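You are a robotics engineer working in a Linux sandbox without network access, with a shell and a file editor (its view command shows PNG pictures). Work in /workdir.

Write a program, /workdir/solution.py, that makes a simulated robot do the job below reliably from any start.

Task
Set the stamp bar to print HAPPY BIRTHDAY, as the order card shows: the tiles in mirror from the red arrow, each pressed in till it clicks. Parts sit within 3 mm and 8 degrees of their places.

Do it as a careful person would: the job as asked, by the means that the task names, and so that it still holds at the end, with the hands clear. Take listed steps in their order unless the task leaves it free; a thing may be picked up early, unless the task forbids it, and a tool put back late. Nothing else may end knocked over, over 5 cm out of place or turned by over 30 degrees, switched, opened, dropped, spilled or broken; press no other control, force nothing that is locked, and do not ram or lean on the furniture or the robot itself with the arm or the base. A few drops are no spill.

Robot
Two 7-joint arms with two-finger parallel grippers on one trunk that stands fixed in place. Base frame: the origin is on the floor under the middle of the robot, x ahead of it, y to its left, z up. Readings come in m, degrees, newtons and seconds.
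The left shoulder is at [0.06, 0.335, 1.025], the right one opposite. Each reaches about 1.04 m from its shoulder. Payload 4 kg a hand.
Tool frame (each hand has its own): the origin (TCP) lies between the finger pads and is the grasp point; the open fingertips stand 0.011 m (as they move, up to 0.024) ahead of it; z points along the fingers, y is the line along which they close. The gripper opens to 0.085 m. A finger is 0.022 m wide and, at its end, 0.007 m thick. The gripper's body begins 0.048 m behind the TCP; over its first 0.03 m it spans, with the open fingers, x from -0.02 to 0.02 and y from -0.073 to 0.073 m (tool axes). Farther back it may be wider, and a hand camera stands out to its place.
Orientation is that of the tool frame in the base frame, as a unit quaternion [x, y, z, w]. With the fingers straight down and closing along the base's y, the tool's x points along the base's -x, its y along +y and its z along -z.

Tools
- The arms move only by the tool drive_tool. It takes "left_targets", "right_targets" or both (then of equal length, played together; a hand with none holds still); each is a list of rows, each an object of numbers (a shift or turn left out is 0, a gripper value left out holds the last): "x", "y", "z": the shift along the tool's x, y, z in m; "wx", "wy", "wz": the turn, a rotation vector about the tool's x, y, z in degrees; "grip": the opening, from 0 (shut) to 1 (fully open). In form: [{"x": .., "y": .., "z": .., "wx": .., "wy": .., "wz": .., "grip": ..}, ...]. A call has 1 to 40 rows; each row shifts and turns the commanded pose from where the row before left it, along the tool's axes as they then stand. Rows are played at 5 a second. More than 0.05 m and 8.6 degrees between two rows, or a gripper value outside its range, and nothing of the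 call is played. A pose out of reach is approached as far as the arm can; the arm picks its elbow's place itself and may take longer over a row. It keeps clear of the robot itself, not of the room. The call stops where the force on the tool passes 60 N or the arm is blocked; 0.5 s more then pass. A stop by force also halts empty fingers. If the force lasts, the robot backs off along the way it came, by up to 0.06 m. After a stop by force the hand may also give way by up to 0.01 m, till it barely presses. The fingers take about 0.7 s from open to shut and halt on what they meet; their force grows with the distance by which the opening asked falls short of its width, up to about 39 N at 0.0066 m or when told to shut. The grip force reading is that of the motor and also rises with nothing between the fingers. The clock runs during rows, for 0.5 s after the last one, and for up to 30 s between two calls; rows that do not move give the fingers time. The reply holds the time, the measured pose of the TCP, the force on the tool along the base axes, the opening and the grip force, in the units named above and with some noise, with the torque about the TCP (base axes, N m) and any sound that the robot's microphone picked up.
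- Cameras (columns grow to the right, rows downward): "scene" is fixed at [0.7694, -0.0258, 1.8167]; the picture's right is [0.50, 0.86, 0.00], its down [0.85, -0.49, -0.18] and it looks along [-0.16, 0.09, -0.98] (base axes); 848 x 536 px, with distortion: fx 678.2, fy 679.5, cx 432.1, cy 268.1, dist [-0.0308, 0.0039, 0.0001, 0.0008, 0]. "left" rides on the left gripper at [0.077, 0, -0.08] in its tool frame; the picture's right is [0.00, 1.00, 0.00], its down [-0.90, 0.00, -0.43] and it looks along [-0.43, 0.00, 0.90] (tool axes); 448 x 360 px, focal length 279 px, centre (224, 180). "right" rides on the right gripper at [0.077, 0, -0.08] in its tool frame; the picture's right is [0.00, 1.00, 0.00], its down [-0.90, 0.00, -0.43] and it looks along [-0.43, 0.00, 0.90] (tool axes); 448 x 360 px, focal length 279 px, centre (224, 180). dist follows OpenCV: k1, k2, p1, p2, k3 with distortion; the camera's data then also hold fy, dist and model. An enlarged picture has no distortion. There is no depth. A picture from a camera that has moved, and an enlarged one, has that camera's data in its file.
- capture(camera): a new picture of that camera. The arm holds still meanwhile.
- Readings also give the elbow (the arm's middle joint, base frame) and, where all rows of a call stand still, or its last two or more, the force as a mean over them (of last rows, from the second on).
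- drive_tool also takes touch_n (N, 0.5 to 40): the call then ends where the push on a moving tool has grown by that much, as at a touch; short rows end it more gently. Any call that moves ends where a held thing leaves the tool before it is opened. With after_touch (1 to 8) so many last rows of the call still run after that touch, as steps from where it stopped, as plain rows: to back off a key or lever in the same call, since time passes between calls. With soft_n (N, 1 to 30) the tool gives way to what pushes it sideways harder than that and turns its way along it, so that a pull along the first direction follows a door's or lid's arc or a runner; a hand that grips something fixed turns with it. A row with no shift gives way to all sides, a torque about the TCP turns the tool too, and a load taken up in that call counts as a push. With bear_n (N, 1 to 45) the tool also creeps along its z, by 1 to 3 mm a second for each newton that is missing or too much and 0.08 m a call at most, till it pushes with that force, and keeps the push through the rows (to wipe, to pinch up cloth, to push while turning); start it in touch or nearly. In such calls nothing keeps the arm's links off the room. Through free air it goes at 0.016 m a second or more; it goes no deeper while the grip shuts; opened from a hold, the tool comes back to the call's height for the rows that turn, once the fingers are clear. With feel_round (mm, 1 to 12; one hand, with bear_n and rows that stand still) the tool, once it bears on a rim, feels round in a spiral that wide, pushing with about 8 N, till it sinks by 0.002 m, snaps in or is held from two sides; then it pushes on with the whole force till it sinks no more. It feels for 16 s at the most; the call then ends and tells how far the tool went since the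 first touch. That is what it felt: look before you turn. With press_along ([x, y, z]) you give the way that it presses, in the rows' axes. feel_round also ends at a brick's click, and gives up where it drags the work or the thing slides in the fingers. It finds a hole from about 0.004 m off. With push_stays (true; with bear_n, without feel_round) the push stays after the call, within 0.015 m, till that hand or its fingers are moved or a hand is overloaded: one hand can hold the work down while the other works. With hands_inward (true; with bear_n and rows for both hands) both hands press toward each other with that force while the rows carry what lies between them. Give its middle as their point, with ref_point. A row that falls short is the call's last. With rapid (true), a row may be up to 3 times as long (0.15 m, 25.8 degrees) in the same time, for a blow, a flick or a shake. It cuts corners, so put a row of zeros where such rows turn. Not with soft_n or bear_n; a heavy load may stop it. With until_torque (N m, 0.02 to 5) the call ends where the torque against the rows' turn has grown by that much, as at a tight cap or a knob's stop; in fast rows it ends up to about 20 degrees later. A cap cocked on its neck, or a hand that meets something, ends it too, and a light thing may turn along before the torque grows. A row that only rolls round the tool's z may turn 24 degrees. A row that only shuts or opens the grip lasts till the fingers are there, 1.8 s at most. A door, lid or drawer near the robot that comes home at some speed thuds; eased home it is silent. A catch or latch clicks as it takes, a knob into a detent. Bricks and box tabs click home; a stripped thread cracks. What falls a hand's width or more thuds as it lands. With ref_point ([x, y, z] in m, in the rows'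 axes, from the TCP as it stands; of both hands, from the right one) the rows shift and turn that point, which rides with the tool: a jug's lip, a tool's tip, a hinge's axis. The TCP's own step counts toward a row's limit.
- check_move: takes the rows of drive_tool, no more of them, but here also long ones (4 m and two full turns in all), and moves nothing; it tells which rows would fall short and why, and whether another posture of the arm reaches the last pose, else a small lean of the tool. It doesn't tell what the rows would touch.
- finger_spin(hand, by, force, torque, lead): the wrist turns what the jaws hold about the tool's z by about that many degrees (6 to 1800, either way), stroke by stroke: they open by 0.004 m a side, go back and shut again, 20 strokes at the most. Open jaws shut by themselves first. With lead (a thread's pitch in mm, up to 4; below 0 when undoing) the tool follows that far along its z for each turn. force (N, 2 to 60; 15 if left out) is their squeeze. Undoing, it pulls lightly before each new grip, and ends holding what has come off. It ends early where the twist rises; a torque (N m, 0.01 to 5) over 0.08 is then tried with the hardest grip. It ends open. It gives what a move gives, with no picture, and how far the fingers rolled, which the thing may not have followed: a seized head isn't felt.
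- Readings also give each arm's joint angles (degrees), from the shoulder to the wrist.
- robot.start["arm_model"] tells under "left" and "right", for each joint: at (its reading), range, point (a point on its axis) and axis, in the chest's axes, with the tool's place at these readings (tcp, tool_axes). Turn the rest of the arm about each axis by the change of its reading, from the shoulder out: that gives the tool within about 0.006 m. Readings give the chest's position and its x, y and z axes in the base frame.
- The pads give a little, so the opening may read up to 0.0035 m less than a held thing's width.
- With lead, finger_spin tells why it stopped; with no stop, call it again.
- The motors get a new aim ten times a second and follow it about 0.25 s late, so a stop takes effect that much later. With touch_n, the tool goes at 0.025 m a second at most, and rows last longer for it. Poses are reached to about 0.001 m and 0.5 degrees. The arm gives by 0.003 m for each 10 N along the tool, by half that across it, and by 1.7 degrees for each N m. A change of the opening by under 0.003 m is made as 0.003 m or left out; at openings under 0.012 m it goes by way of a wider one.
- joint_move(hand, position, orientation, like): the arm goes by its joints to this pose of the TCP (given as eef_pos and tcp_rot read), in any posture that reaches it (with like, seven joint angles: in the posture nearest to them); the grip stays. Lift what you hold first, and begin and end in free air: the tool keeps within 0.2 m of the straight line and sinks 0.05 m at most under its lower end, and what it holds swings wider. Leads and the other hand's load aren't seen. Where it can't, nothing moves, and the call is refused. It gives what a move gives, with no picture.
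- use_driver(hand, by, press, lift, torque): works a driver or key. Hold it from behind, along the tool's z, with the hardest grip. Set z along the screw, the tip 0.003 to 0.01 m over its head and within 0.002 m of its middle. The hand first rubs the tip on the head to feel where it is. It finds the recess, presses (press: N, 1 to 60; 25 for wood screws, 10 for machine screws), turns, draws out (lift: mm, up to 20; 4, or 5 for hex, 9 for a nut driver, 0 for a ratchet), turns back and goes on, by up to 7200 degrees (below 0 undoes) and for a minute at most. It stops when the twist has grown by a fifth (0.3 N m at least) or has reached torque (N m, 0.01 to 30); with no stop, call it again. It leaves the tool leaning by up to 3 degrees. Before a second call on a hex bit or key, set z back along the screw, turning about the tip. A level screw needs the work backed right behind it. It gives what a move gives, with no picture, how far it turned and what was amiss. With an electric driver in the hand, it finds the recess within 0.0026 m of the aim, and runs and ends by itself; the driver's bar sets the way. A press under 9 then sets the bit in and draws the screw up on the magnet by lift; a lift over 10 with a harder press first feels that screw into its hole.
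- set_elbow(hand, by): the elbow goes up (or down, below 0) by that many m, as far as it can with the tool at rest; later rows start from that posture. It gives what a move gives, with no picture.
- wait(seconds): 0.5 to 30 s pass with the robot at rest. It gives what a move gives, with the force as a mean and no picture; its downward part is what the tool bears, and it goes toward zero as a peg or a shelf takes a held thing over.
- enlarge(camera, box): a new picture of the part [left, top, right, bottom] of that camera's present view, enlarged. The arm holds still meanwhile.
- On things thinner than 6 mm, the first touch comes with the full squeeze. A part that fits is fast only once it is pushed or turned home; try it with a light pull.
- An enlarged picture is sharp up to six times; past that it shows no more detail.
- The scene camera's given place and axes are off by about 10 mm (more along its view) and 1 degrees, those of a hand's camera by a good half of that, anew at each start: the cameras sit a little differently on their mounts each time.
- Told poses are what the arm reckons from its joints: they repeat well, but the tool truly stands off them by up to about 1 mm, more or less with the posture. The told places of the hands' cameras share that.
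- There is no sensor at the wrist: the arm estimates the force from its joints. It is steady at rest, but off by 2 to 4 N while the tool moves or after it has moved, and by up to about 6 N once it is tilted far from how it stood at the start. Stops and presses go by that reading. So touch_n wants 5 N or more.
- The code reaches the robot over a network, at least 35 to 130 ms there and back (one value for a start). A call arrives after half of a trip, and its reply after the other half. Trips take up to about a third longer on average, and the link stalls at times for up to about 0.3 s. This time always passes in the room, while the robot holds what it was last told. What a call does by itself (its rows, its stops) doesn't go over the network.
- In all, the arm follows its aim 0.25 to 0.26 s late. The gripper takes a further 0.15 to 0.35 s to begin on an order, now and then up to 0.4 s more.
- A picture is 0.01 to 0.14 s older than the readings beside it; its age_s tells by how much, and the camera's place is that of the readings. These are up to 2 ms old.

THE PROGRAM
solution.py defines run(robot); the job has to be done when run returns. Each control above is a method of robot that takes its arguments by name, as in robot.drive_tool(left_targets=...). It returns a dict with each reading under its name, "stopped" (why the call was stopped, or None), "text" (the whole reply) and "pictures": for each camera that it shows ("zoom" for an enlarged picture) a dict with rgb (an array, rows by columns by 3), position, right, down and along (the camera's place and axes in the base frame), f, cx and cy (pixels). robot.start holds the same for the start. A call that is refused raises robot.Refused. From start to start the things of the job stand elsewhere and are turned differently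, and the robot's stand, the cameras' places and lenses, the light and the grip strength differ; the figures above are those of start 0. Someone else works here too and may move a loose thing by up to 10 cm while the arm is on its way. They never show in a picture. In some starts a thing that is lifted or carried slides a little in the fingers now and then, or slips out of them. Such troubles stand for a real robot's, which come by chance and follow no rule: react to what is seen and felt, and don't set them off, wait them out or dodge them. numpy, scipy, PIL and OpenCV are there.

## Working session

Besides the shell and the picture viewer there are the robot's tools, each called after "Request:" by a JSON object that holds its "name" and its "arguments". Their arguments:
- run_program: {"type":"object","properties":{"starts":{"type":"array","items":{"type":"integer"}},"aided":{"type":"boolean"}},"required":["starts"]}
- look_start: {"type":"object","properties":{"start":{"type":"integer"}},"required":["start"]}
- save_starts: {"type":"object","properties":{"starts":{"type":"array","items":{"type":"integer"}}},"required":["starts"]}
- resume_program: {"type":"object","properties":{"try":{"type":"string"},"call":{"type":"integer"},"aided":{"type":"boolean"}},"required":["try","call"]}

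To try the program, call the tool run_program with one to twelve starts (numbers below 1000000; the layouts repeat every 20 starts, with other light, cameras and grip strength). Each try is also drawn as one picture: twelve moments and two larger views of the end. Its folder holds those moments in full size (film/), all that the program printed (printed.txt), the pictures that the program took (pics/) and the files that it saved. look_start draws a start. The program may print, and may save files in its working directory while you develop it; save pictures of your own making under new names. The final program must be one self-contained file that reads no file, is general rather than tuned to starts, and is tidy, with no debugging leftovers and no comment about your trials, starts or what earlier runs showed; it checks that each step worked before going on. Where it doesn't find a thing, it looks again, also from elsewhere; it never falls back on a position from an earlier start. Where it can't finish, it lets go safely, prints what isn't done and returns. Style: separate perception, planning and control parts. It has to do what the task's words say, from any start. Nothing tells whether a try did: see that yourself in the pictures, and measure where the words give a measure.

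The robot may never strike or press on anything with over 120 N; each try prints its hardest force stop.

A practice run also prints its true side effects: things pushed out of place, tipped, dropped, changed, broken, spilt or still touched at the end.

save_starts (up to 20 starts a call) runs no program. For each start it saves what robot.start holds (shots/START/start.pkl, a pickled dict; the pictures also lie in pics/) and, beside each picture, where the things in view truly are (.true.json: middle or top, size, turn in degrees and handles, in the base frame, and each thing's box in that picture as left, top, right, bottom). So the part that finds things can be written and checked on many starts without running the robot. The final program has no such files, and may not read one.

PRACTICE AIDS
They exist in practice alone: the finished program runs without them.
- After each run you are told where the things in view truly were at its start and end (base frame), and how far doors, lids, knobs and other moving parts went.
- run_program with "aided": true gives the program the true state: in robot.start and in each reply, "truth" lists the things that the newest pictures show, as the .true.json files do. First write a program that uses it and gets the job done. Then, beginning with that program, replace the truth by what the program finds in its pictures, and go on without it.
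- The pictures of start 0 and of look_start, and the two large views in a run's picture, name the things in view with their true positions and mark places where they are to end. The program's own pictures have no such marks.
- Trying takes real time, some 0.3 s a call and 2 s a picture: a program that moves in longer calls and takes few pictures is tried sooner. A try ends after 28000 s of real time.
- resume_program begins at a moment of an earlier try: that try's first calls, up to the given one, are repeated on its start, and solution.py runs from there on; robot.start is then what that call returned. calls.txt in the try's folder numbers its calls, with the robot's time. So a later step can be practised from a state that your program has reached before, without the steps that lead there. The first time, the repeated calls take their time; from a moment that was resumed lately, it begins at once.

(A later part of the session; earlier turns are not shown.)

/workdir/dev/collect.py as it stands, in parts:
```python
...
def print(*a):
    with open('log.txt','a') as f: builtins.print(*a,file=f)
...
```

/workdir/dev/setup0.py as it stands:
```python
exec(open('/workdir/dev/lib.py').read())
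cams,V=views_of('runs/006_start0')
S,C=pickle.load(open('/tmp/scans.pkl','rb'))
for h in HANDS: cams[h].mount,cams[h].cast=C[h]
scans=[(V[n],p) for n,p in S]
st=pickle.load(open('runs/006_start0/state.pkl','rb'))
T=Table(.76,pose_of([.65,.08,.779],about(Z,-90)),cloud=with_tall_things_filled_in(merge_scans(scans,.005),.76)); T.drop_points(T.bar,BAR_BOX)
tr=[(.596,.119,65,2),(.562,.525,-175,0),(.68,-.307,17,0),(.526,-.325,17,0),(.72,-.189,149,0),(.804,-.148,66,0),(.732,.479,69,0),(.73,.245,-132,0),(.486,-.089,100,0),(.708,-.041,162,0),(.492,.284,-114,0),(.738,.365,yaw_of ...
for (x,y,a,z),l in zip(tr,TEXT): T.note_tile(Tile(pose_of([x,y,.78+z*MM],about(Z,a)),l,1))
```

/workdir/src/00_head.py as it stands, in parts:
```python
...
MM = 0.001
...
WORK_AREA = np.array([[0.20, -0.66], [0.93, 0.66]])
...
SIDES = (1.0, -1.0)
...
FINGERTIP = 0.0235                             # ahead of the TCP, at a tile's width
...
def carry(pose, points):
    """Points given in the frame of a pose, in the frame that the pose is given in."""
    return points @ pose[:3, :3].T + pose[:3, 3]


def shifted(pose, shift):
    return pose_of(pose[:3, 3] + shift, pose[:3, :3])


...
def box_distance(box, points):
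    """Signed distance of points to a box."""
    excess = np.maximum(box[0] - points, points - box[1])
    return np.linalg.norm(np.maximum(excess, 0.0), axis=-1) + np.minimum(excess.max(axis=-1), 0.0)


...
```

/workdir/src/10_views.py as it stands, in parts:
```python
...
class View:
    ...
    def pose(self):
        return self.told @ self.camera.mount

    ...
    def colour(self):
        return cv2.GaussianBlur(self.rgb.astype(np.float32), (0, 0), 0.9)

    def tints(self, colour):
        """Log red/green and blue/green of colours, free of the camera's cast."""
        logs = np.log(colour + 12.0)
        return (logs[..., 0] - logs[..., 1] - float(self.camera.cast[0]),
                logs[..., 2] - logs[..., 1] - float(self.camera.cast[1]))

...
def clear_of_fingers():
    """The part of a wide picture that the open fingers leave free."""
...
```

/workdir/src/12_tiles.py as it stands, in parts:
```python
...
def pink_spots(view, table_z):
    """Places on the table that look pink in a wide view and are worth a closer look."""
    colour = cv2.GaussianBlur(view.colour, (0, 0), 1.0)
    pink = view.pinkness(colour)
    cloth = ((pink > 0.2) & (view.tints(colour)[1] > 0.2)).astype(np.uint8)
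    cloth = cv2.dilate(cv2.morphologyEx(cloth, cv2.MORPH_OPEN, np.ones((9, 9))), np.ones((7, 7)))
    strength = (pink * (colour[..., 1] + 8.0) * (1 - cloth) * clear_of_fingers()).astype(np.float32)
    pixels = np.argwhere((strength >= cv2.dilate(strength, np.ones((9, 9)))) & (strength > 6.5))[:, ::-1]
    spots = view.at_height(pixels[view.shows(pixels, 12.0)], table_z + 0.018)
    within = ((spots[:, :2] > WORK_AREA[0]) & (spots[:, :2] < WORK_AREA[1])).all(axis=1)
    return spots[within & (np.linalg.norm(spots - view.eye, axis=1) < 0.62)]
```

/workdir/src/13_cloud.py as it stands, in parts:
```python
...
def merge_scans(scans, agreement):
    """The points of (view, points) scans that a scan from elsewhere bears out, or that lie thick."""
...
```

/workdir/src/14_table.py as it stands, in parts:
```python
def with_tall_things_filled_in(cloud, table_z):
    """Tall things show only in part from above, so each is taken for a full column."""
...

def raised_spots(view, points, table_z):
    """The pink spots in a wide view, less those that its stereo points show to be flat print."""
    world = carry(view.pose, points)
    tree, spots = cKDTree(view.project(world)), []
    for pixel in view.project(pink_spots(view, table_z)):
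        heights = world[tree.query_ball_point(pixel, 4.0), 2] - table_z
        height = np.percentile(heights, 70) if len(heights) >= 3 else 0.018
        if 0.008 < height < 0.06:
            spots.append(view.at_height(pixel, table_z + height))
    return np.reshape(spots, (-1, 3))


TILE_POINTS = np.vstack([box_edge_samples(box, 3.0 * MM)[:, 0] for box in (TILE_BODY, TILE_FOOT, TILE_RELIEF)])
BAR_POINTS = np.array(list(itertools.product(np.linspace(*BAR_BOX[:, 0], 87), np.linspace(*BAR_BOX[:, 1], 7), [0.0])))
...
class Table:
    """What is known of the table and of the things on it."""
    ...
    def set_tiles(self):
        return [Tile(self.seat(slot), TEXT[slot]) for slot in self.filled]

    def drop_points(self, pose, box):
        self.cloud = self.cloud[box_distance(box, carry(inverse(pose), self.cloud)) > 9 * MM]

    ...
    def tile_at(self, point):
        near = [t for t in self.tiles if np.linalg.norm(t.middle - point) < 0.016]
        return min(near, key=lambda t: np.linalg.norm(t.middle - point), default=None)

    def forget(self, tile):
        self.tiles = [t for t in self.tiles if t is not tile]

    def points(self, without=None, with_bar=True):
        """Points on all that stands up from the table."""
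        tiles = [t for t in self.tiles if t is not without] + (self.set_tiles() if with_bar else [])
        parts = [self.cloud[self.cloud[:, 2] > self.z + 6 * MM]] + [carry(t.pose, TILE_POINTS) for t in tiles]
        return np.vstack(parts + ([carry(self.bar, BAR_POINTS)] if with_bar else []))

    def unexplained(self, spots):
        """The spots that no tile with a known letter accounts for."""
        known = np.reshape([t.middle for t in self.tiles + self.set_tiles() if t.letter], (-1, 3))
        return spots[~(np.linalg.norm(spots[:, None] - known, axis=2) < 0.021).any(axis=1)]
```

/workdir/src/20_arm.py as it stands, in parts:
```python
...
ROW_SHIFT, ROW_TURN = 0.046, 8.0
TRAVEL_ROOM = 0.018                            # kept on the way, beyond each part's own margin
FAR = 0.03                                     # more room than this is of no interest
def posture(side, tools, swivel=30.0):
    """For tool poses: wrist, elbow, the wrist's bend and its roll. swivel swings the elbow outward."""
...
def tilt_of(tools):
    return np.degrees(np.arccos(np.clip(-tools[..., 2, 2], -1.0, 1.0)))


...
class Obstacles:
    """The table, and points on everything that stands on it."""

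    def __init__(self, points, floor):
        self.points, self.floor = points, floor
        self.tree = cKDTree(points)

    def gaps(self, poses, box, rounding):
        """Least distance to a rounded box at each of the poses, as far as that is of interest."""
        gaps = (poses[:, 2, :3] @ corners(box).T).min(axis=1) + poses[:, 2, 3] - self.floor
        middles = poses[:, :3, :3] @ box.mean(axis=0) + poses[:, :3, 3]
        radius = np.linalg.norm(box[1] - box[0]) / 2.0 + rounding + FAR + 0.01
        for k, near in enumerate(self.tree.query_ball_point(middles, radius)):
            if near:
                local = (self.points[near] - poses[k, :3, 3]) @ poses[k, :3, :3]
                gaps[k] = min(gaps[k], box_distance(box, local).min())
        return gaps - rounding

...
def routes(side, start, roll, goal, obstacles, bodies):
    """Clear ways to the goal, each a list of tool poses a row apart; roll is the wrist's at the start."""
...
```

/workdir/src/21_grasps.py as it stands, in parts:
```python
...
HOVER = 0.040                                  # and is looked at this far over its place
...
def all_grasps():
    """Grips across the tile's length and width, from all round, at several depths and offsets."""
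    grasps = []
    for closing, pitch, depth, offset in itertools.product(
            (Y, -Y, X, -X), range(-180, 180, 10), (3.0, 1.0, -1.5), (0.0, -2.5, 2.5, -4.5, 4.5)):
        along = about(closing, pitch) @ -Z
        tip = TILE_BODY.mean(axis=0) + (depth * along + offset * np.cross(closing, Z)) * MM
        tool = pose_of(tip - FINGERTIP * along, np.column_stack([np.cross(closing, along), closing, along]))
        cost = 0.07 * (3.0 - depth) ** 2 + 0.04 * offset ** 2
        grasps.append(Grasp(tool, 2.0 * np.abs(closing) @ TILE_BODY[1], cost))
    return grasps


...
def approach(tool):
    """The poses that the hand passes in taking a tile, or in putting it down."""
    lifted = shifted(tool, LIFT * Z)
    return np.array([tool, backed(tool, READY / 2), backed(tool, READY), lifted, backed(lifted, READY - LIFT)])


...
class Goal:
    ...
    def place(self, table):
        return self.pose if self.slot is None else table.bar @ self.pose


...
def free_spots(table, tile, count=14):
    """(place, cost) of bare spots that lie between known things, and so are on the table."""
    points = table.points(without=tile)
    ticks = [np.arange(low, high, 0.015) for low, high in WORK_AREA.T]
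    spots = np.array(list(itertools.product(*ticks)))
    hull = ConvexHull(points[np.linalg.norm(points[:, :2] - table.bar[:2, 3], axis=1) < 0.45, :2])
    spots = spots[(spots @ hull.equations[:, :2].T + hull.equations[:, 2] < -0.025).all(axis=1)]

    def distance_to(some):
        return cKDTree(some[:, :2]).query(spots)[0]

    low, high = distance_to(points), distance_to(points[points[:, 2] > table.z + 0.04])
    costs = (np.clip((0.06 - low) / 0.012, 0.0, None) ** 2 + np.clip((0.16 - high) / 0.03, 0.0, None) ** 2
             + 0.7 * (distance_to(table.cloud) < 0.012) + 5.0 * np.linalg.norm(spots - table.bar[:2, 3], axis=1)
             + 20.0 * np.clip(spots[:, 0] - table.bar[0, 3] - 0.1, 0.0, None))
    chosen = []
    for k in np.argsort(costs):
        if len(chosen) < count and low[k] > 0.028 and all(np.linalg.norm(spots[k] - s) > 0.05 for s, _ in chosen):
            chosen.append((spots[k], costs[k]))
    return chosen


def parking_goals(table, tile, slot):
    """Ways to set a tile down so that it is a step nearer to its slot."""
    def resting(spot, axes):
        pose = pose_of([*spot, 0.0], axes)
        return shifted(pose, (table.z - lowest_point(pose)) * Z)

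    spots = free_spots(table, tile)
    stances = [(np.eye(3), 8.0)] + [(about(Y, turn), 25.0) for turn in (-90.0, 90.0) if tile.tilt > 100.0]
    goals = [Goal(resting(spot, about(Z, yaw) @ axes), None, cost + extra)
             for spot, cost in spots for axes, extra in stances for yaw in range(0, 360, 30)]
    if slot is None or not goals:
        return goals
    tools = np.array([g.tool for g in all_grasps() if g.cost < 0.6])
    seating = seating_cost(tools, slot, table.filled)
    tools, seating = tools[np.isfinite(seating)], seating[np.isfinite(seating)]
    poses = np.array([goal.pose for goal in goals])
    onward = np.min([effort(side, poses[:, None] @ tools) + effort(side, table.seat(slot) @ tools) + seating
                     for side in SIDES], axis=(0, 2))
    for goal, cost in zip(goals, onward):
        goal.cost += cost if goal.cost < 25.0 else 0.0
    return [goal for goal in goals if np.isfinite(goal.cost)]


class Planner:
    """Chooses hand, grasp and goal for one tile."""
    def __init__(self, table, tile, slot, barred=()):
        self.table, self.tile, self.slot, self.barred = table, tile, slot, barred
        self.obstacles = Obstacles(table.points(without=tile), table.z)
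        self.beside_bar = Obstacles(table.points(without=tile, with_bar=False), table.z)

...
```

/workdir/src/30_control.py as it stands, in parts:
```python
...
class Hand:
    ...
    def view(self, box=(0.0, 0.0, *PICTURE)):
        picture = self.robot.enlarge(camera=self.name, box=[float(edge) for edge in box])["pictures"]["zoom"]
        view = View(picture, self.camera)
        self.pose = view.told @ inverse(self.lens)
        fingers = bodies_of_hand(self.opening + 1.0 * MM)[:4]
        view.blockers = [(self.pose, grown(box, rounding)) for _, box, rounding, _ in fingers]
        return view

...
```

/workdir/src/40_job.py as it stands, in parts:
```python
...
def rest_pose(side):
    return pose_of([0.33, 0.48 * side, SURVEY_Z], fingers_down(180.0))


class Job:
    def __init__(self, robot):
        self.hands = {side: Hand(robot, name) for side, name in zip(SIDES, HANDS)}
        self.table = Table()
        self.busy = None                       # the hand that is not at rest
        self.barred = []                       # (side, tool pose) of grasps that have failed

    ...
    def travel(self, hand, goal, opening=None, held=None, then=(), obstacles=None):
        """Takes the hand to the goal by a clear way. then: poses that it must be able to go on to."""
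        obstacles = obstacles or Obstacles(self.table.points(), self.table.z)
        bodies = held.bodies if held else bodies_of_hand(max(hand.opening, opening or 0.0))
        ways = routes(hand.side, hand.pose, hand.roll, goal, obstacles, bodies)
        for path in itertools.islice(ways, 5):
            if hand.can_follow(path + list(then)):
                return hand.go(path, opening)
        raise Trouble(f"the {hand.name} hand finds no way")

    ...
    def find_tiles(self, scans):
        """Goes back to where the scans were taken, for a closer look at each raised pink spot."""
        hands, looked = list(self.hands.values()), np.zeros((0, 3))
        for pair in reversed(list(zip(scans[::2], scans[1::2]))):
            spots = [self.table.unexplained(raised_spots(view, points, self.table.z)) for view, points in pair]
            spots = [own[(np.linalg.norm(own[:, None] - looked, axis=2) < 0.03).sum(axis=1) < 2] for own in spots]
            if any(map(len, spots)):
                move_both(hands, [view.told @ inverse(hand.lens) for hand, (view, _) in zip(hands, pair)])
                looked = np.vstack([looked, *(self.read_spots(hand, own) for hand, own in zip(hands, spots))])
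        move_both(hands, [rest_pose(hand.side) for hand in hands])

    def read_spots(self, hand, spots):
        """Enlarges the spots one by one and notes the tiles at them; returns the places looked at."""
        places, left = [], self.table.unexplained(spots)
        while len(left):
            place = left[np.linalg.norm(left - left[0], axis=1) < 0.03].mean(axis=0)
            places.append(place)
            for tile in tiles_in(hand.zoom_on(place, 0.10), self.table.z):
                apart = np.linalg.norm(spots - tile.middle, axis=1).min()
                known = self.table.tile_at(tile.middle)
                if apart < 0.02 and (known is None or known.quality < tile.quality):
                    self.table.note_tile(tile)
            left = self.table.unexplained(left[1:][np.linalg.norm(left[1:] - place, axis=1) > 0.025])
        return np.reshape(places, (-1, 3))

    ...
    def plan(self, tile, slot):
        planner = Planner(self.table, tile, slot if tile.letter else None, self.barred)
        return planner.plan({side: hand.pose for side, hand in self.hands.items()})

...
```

View /workdir/dev/m.png

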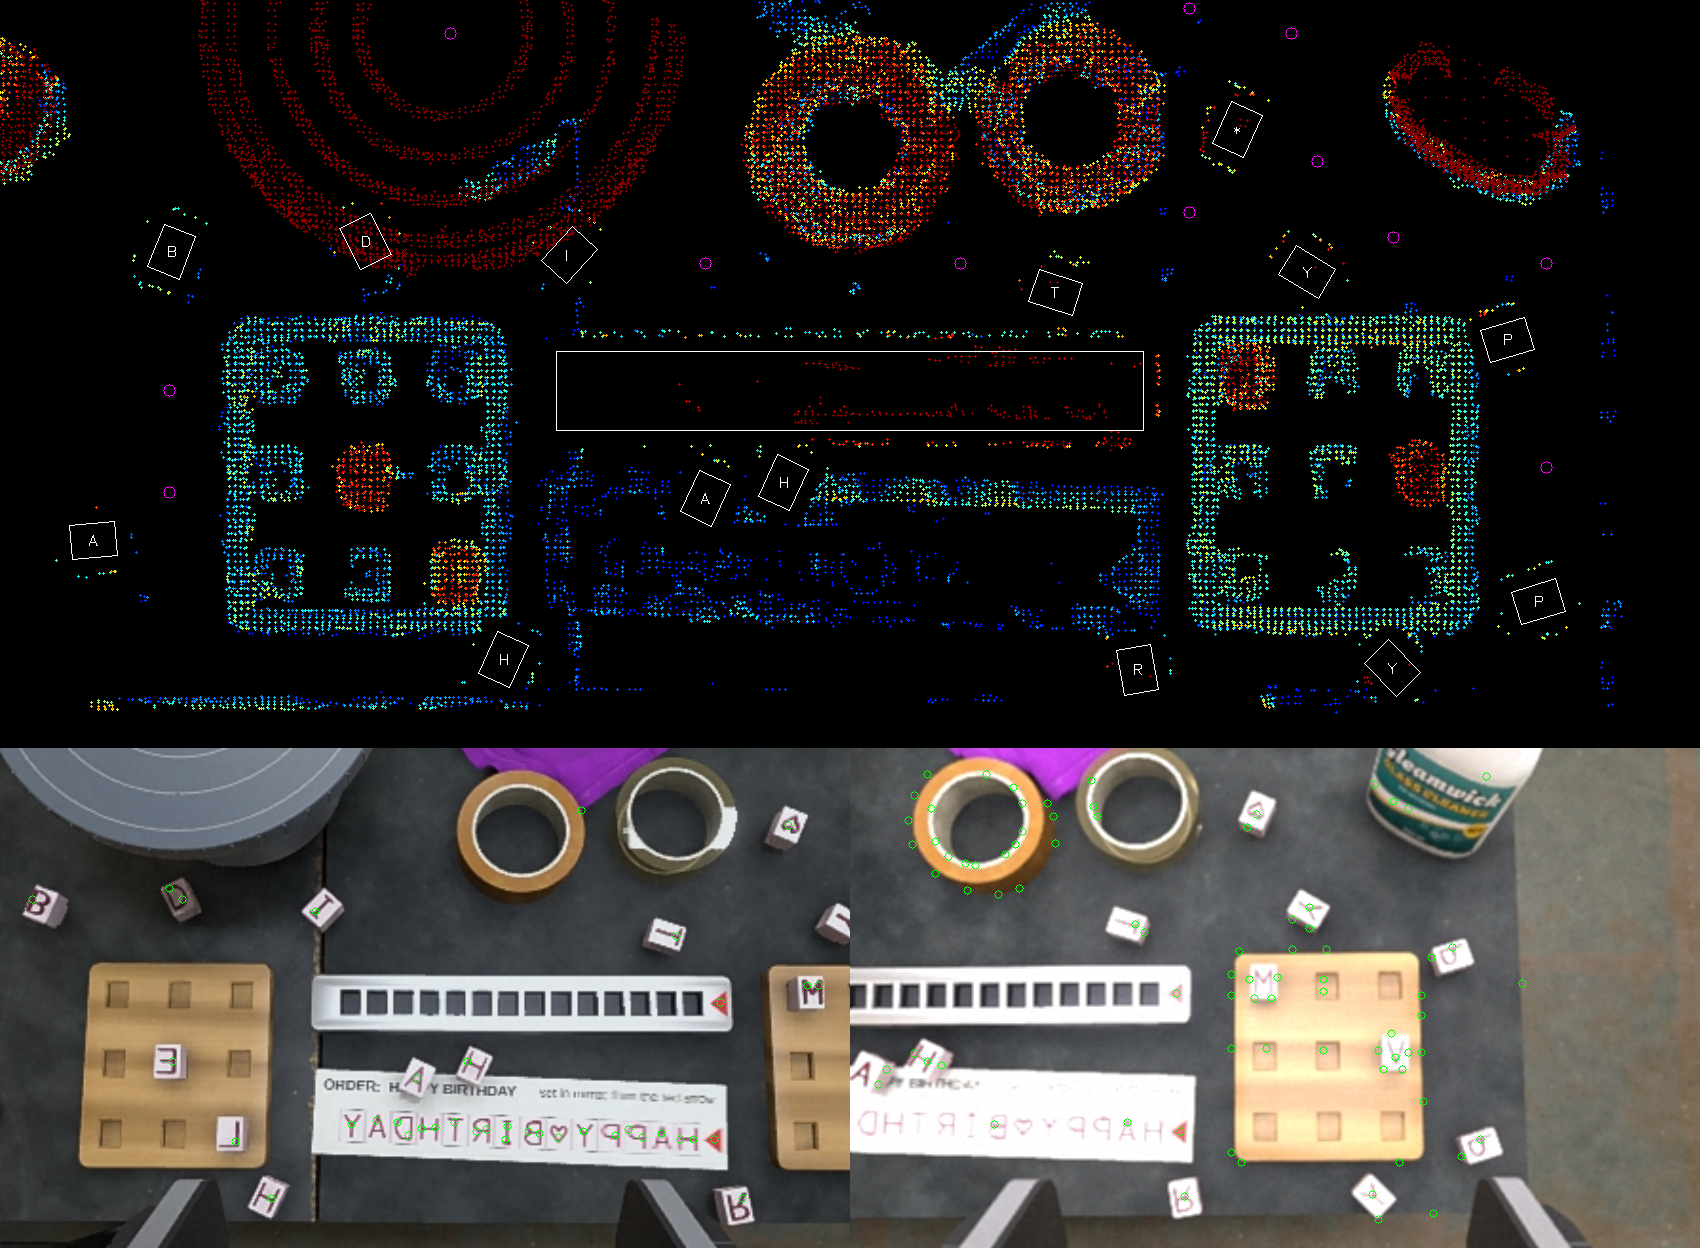

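```bash
cd /workdir; python - <<'E'
p='/workdir/src/14_table.py'; s=open(p).read()
a=s.index('def raised_spots'); b=s.index('TILE_POINTS =')
s=s[:a]+s[b:]
s=s.replace("> 9 * MM]","> 14 * MM]")
a=s.index('    def points(self'); b=s.index('    def unexplained')
s=s[:a]+'''    def shows_flat(self, point):
        """Whether the survey found only flat things, such as the card's print, round the point."""
        heights = self.cloud[np.linalg.norm(self.cloud[:, :2] - point[:2], axis=1) < 0.01, 2] - self.z
        heights = heights[heights < 0.06]
        return len(heights) >= 5 and np.percentile(heights, 80) < 0.013

    def known_points(self, without=None, with_bar=True):
        """Points on the tiles and the bar."""
        tiles = [t for t in self.tiles if t is not without] + (self.set_tiles() if with_bar else [])
        bar = carry(self.bar, BAR_POINTS if with_bar else BAR_POINTS[:0])
        return np.vstack([bar, *(carry(t.pose, TILE_POINTS) for t in tiles)])

'''+s[b:]
open(p,'w').write(s)

p='/workdir/src/20_arm.py'; s=open(p).read()
s=s.replace('''    def __init__(self, points, floor):
        self.points, self.floor = points, floor
        self.tree = cKDTree(points)
''','''    def __init__(self, table, without=None, with_bar=True):
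        known, rough = table.known_points(without, with_bar), table.cloud[table.cloud[:, 2] > table.z + 7 * MM]
        heights = rough[:, 2] - table.z
        rough[heights < 0.016, 2] = np.minimum(rough[heights < 0.016, 2], table.z + 0.012)
        doubt = np.select([heights < 0.016, heights < 0.045], [7 * MM, 4 * MM], 0.0)    # stereo swells low things
        self.points, self.doubt = np.vstack([known, rough]), np.append(np.zeros(len(known)), doubt)
        self.floor, self.tree = table.z, cKDTree(self.points)
''')
s=s.replace("box_distance(box, local).min())","(box_distance(box, local) + self.doubt[near]).min())")
s=s.replace("TRAVEL_ROOM = 0.018 ","TRAVEL_ROOM = 0.020 ")
open(p,'w').write(s)

p='/workdir/src/21_grasps.py'; s=open(p).read()
s=s.replace("Obstacles(table.points(without=tile), table.z)","Obstacles(table, without=tile)").replace("Obstacles(table.points(without=tile, with_bar=False), table.z)","Obstacles(table, without=tile, with_bar=False)")
a=s.index('    points = table.points(without=tile)'); b=s.index('def parking_goals')
s=s[:a]+'''    known, heights = table.known_points(without=tile), table.cloud[:, 2] - table.z
    near = np.vstack([known, table.cloud[heights > 0.0]])
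    hull = ConvexHull(near[np.linalg.norm(near - table.bar[:3, 3], axis=1) < 0.5, :2]).equations
    spots = np.array(list(itertools.product(*(np.arange(low, high, 0.012) for low, high in WORK_AREA.T))))
    spots = spots[(spots @ hull[:, :2].T + hull[:, 2] < -0.04).all(axis=1)]

    def distance_to(points):
        return cKDTree(points[:, :2]).query(spots)[0]

    solid = distance_to(np.vstack([known, table.cloud[heights > 0.02]]))
    high = distance_to(table.cloud[heights > 0.05])
    around = cKDTree(table.cloud[:, :2]).query_ball_point(spots, 0.024)
    costs = (np.clip((0.055 - solid) / 0.015, 0.0, None) ** 2 + np.clip((0.15 - high) / 0.035, 0.0, None) ** 2
             + [np.clip(heights[some] / 0.008 - 0.4, 0.0, 1.0).sum() / 12.0 for some in around]
             + 5.0 * np.linalg.norm(spots - table.bar[:2, 3], axis=1)
             + 30.0 * np.clip(spots[:, 0] - table.bar[0, 3] - 0.1, 0.0, None))
    costs[(solid < 0.033) | (high < 0.06)] = np.inf
    chosen = []
    for k in np.argsort(costs):
        if len(chosen) < count and costs[k] < 12.0 and all(np.linalg.norm(spots[k] - s) > 0.04 for s, _ in chosen):
            chosen.append((spots[k], costs[k]))
    return chosen


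'''+s[b:]
s=s.replace("(3.0, 1.0, -1.5)","(2.5, 0.5, -1.5)").replace("0.07 * (3.0 - depth) ** 2","0.09 * (2.5 - depth) ** 2")
open(p,'w').write(s)

p='/workdir/src/12_tiles.py'; s=open(p).read()
a=s.index('    cloth = ((pink'); b=s.index('    pixels = np.argwhere((strength')
s=s[:a]+'''    red, blue = view.tints(colour)
    cloth = cv2.morphologyEx(((pink > 0.2) & (blue > 0.2)).astype(np.uint8), cv2.MORPH_OPEN, np.ones((9, 9)))
    wood = ((blue < -0.12) & (red > 0.05) & (pink < 0.0) & (colour[..., 1] > 50)).astype(np.uint8)
    other = cv2.dilate(cloth | cv2.morphologyEx(wood, cv2.MORPH_OPEN, np.ones((2, 2))), np.ones((9, 9)))
    strength = (pink * (colour[..., 1] + 8.0) * (1 - other) * clear_of_fingers()).astype(np.float32)
'''+s[b:]
open(p,'w').write(s)

p='/workdir/src/40_job.py'; s=open(p).read()
s=s.replace("Obstacles(self.table.points(), self.table.z)","Obstacles(self.table)")
s=s.replace('''        hands, looked = list(self.hands.values()), np.zeros((0, 3))
        for pair in reversed(list(zip(scans[::2], scans[1::2]))):
            spots = [self.table.unexplained(raised_spots(view, points, self.table.z)) for view, points in pair]
''','''        hands, table, looked = list(self.hands.values()), self.table, np.zeros((0, 3))
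        for pair in reversed(list(zip(scans[::2], scans[1::2]))):
            spots = [table.unexplained(pink_spots(view, table.z)) for view, _ in pair]
            spots = [np.reshape([spot for spot in own if not table.shows_flat(spot)], (-1, 3)) for own in spots]
''')
s=s.replace('''                apart = np.linalg.norm(spots - tile.middle, axis=1).min()
                known = self.table.tile_at(tile.middle)
                if apart < 0.02 and (known is None or known.quality < tile.quality):''','''                known = self.table.tile_at(tile.middle)
                if tile.quality > known.quality if known else not self.table.shows_flat(tile.middle):''')
open(p,'w').write(s)
E
cat > dev/t.py <<'E'
exec(open('/workdir/dev/setup0.py').read())
T0=Table(.76,T.bar,cloud=with_tall_things_filled_in(merge_scans(scans,.005),.76))
print([(len(pink_spots(v,.76)),sum(not T0.shows_flat(s) for s in pink_spots(v,.76))) for v,p in scans])
print([T0.shows_flat(t.middle) for t in T.tiles],[T0.shows_flat(t[:3,3]) for t,l,q in st['tiles'] if q<1.1])
print([(s.round(2),round(c,1)) for s,c in free_spots(T,T.tiles[0])])
tiles=list(T.tiles)
for slot,t in enumerate(tiles):
    c=time.time(); p=Planner(T,t,slot).plan({s:rest_pose(s) for s in SIDES})
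    if p is None: print(slot,None,time.time()-c); continue
    tool=t.pose@p.grasp.tool; c1=time.time()-c
    O=Obstacles(T,without=t); g=p.goal.place(T)@p.grasp.tool; a=approach(tool)[4]; c=time.time()
    r=next(routes(p.side,a,posture(p.side,a)[3],shifted(g,HOVER*Z),O,p.grasp.bodies),None)
    print(slot,t.letter,p.side,round(p.cost,2),p.goal.slot,p.goal.place(T)[:3,3],'tilt',round(tilt_of(tool)),'tip',carry(p.grasp.tool,FINGERTIP*Z)*1000,p.grasp.width,f'{c1:.2f}s',r and (len(r),round(max(x[2,3] for x in r),3)),f'{time.time()-c:.2f}s')
    T.forget(t); T.filled.add(slot)
E
python dev/t.py
```

```text
[(3, 3), (4, 4), (36, 17), (27, 15), (11, 10), (29, 14), (12, 12), (11, 11), (35, 30), (59, 56), (56, 56), (52, 49)]
[np.False_, np.False_, np.False_, np.False_, np.False_, np.False_, np.False_, np.False_, np.False_, np.False_, np.False_, np.False_, np.False_, np.False_] [np.True_, False, np.False_, np.True_, np.True_, np.True_, np.True_, np.True_, False, np.True_, False, np.False_]
[(array([0.54, 0.01]), np.float64(1.1)), (array([0.51, 0.05]), np.float64(1.1)), (array([ 0.54, -0.04]), np.float64(1.3)), (array([ 0.73, -0.12]), np.float64(1.4)), (array([0.72, 0.01]), np.float64(1.5)), (array([0.55, 0.12]), np.float64(1.7)), (array([ 0.61, -0.32]), np.float64(2.0)), (array([0.57, 0.23]), np.float64(2.0)), (array([0.51, 0.1 ]), np.float64(2.1)), (array([0.63, 0.49]), np.float64(2.1)), (array([0.55, 0.07]), np.float64(2.2)), (array([0.51, 0.48]), np.float64(2.3)), (array([ 0.57, -0.18]), np.float64(2.5)), (array([0.58, 0.47]), np.float64(2.7))]
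0 H -1.0 2.11 0 [ 0.65   -0.0598  0.792 ] tilt 10 tip [ 0.0868  0.     -6.9924] 0.027 0.40s (7, np.float64(0.87)) 0.02s
1 A 1.0 1.65 1 [ 0.65   -0.0383  0.792 ] tilt 0 tip [-2.5  0.  -7. ] 0.027 0.05s (15, np.float64(0.87)) 0.04s
2 P -1.0 10.44 None [0.536 0.012 0.78 ] tilt 20 tip [ 0.     -0.8551 -8.8492] 0.02 0.94s (10, np.float64(0.833)) 0.02s
3 P -1.0 0.53 3 [0.65   0.0048 0.792 ] tilt 0 tip [-2.5  0.  -9. ] 0.027 0.02s (16, np.float64(0.87)) 0.05s
4 Y -1.0 0.85 4 [0.65   0.0263 0.792 ] tilt 0 tip [-2.5  0.  -9. ] 0.027 0.03s (32, np.float64(0.87)) 0.13s
5 * -1.0 11.39 None [0.536 0.012 0.78 ] tilt 20 tip [ 0.     -0.171  -6.9698] 0.02 0.96s (9, np.float64(0.87)) 0.03s
6 B 1.0 12.66 None [0.536 0.012 0.78 ] tilt 20 tip [ 0.     -0.8551 -8.8492] 0.02 1.26s (42, np.float64(0.87)) 0.13s
7 I 1.0 11.23 7 [0.65   0.0907 0.792 ] tilt 30 tip [ 5.25   0.    -5.201] 0.027 1.30s (33, np.float64(0.911)) 0.29s
8 R 1.0 0.99 8 [0.65   0.1123 0.792 ] tilt 0 tip [-2.5  0.  -9. ] 0.027 0.04s (24, np.float64(0.87)) 0.06s
9 T 1.0 1.41 9 [0.65   0.1338 0.792 ] tilt 10 tip [-2.9341  0.     -8.962 ] 0.027 0.03s (16, np.float64(0.87)) 0.08s
10 H 1.0 0.52 10 [0.65   0.1552 0.792 ] tilt 0 tip [ 2.5  0.  -9. ] 0.027 0.03s (26, np.float64(0.846)) 0.03s
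11 D 1.0 20.64 None [0.536 0.012 0.78 ] tilt 50 tip [ 0.      5.6491 -5.5358] 0.02 5.00s (20, np.float64(0.964)) 0.12s
12 A 1.0 1.14 12 [0.65   0.1983 0.792 ] tilt 0 tip [-2.5  0.  -9. ] 0.027 0.05s (6, np.float64(0.87)) 0.02s
13 Y 1.0 2.9 13 [0.65   0.2198 0.792 ] tilt 0 tip [-2.5  0.  -9. ] 0.027 0.08s (13, np.float64(0.87)) 0.05s
```

```bash
cd /workdir; ls -la . src dev | head -100; wc -l src/*.py
```

```text
.:
total 128
drwxr-xr-x  8 agent agent  4096 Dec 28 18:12 .
drwxr-xr-x 22 root  root   4096 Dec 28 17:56 ..
drwxr-xr-x  2 agent agent  4096 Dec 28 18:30 dev
drwxr-xr-x  2 agent agent  4096 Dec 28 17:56 pics
drwxr-xr-x  8 agent agent  4096 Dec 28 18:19 runs
drwxr-xr-x 22 agent agent  4096 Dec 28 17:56 shots
-rw-r--r--  1 agent agent 93534 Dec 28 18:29 solution.py
drwxr-xr-x  2 agent agent  4096 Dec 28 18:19 src
drwxr-xr-x  3 agent agent  4096 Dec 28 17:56 start0

dev:
total 25088
drwxr-xr-x 2 agent agent    4096 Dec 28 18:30 .
drwxr-xr-x 8 agent agent    4096 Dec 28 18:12 ..
-rw-r--r-- 1 agent agent    3224 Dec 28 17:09 base.py
-rw-r--r-- 1 agent agent     329 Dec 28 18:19 build.py
-rw-r--r-- 1 agent agent    6403 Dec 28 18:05 collect.py
-rw-r--r-- 1 agent agent 6794405 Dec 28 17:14 letters.pkl
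-rw-r--r-- 1 agent agent    3402 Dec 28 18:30 lib.py
-rw-r--r-- 1 agent agent 1232632 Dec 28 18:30 m.png
-rw-r--r-- 1 agent agent  880927 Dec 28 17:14 m2.png
-rw-r--r-- 1 agent agent 1399468 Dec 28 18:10 m_005_start17.png
-rw-r--r-- 1 agent agent 1520761 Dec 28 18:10 m_005_start3.png
-rw-r--r-- 1 agent agent     744 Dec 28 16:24 mont.py
-rw-r--r-- 1 agent agent    1275 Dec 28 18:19 rec.py
-rw-r--r-- 1 agent agent 2872807 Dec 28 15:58 scenes0.png
-rw-r--r-- 1 agent agent 2744757 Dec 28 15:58 scenes1.png
-rw-r--r-- 1 agent agent 2771313 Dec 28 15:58 scenes2.png
-rw-r--r-- 1 agent agent 2624603 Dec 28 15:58 scenes3.png
-rw-r--r-- 1 agent agent 2749531 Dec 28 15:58 scenes4.png
-rw-r--r-- 1 agent agent     793 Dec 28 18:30 setup0.py
-rw-r--r-- 1 agent agent     248 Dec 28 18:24 showcloud.py
-rw-r--r-- 1 agent agent    1118 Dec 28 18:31 t.py
-rw-r--r-- 1 agent agent    1094 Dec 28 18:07 t_cal.py
-rw-r--r-- 1 agent agent    1158 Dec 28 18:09 t_cloud.py
-rw-r--r-- 1 agent agent    1705 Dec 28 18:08 t_glyph.py
-rw-r--r-- 1 agent agent    1459 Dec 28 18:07 t_tiles.py
-rw-r--r-- 1 agent agent     617 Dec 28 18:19 x1.py
-rw-r--r-- 1 agent agent    4186 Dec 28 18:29 x2.py

src:
total 112
drwxr-xr-x 2 agent agent  4096 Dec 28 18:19 .
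drwxr-xr-x 8 agent agent  4096 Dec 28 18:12 ..
-rw-r--r-- 1 agent agent  5940 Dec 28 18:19 00_head.py
-rw-r--r-- 1 agent agent 11157 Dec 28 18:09 10_views.py
-rw-r--r-- 1 agent agent  6431 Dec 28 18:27 11_bar.py
-rw-r--r-- 1 agent agent 21565 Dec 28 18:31 12_tiles.py
-rw-r--r-- 1 agent agent  3488 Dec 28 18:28 13_cloud.py
-rw-r--r-- 1 agent agent  3446 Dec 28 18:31 14_table.py
-rw-r--r-- 1 agent agent  8635 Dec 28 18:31 20_arm.py
-rw-r--r-- 1 agent agent 11161 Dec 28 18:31 21_grasps.py
-rw-r--r-- 1 agent agent  5255 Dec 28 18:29 30_control.py
-rw-r--r-- 1 agent agent 11583 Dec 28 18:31 40_job.py
  162 src/00_head.py
  238 src/10_views.py
  140 src/11_bar.py
  432 src/12_tiles.py
   65 src/13_cloud.py
   68 src/14_table.py
  156 src/20_arm.py
  237 src/21_grasps.py
  117 src/30_control.py
  212 src/40_job.py
 1827 total
```

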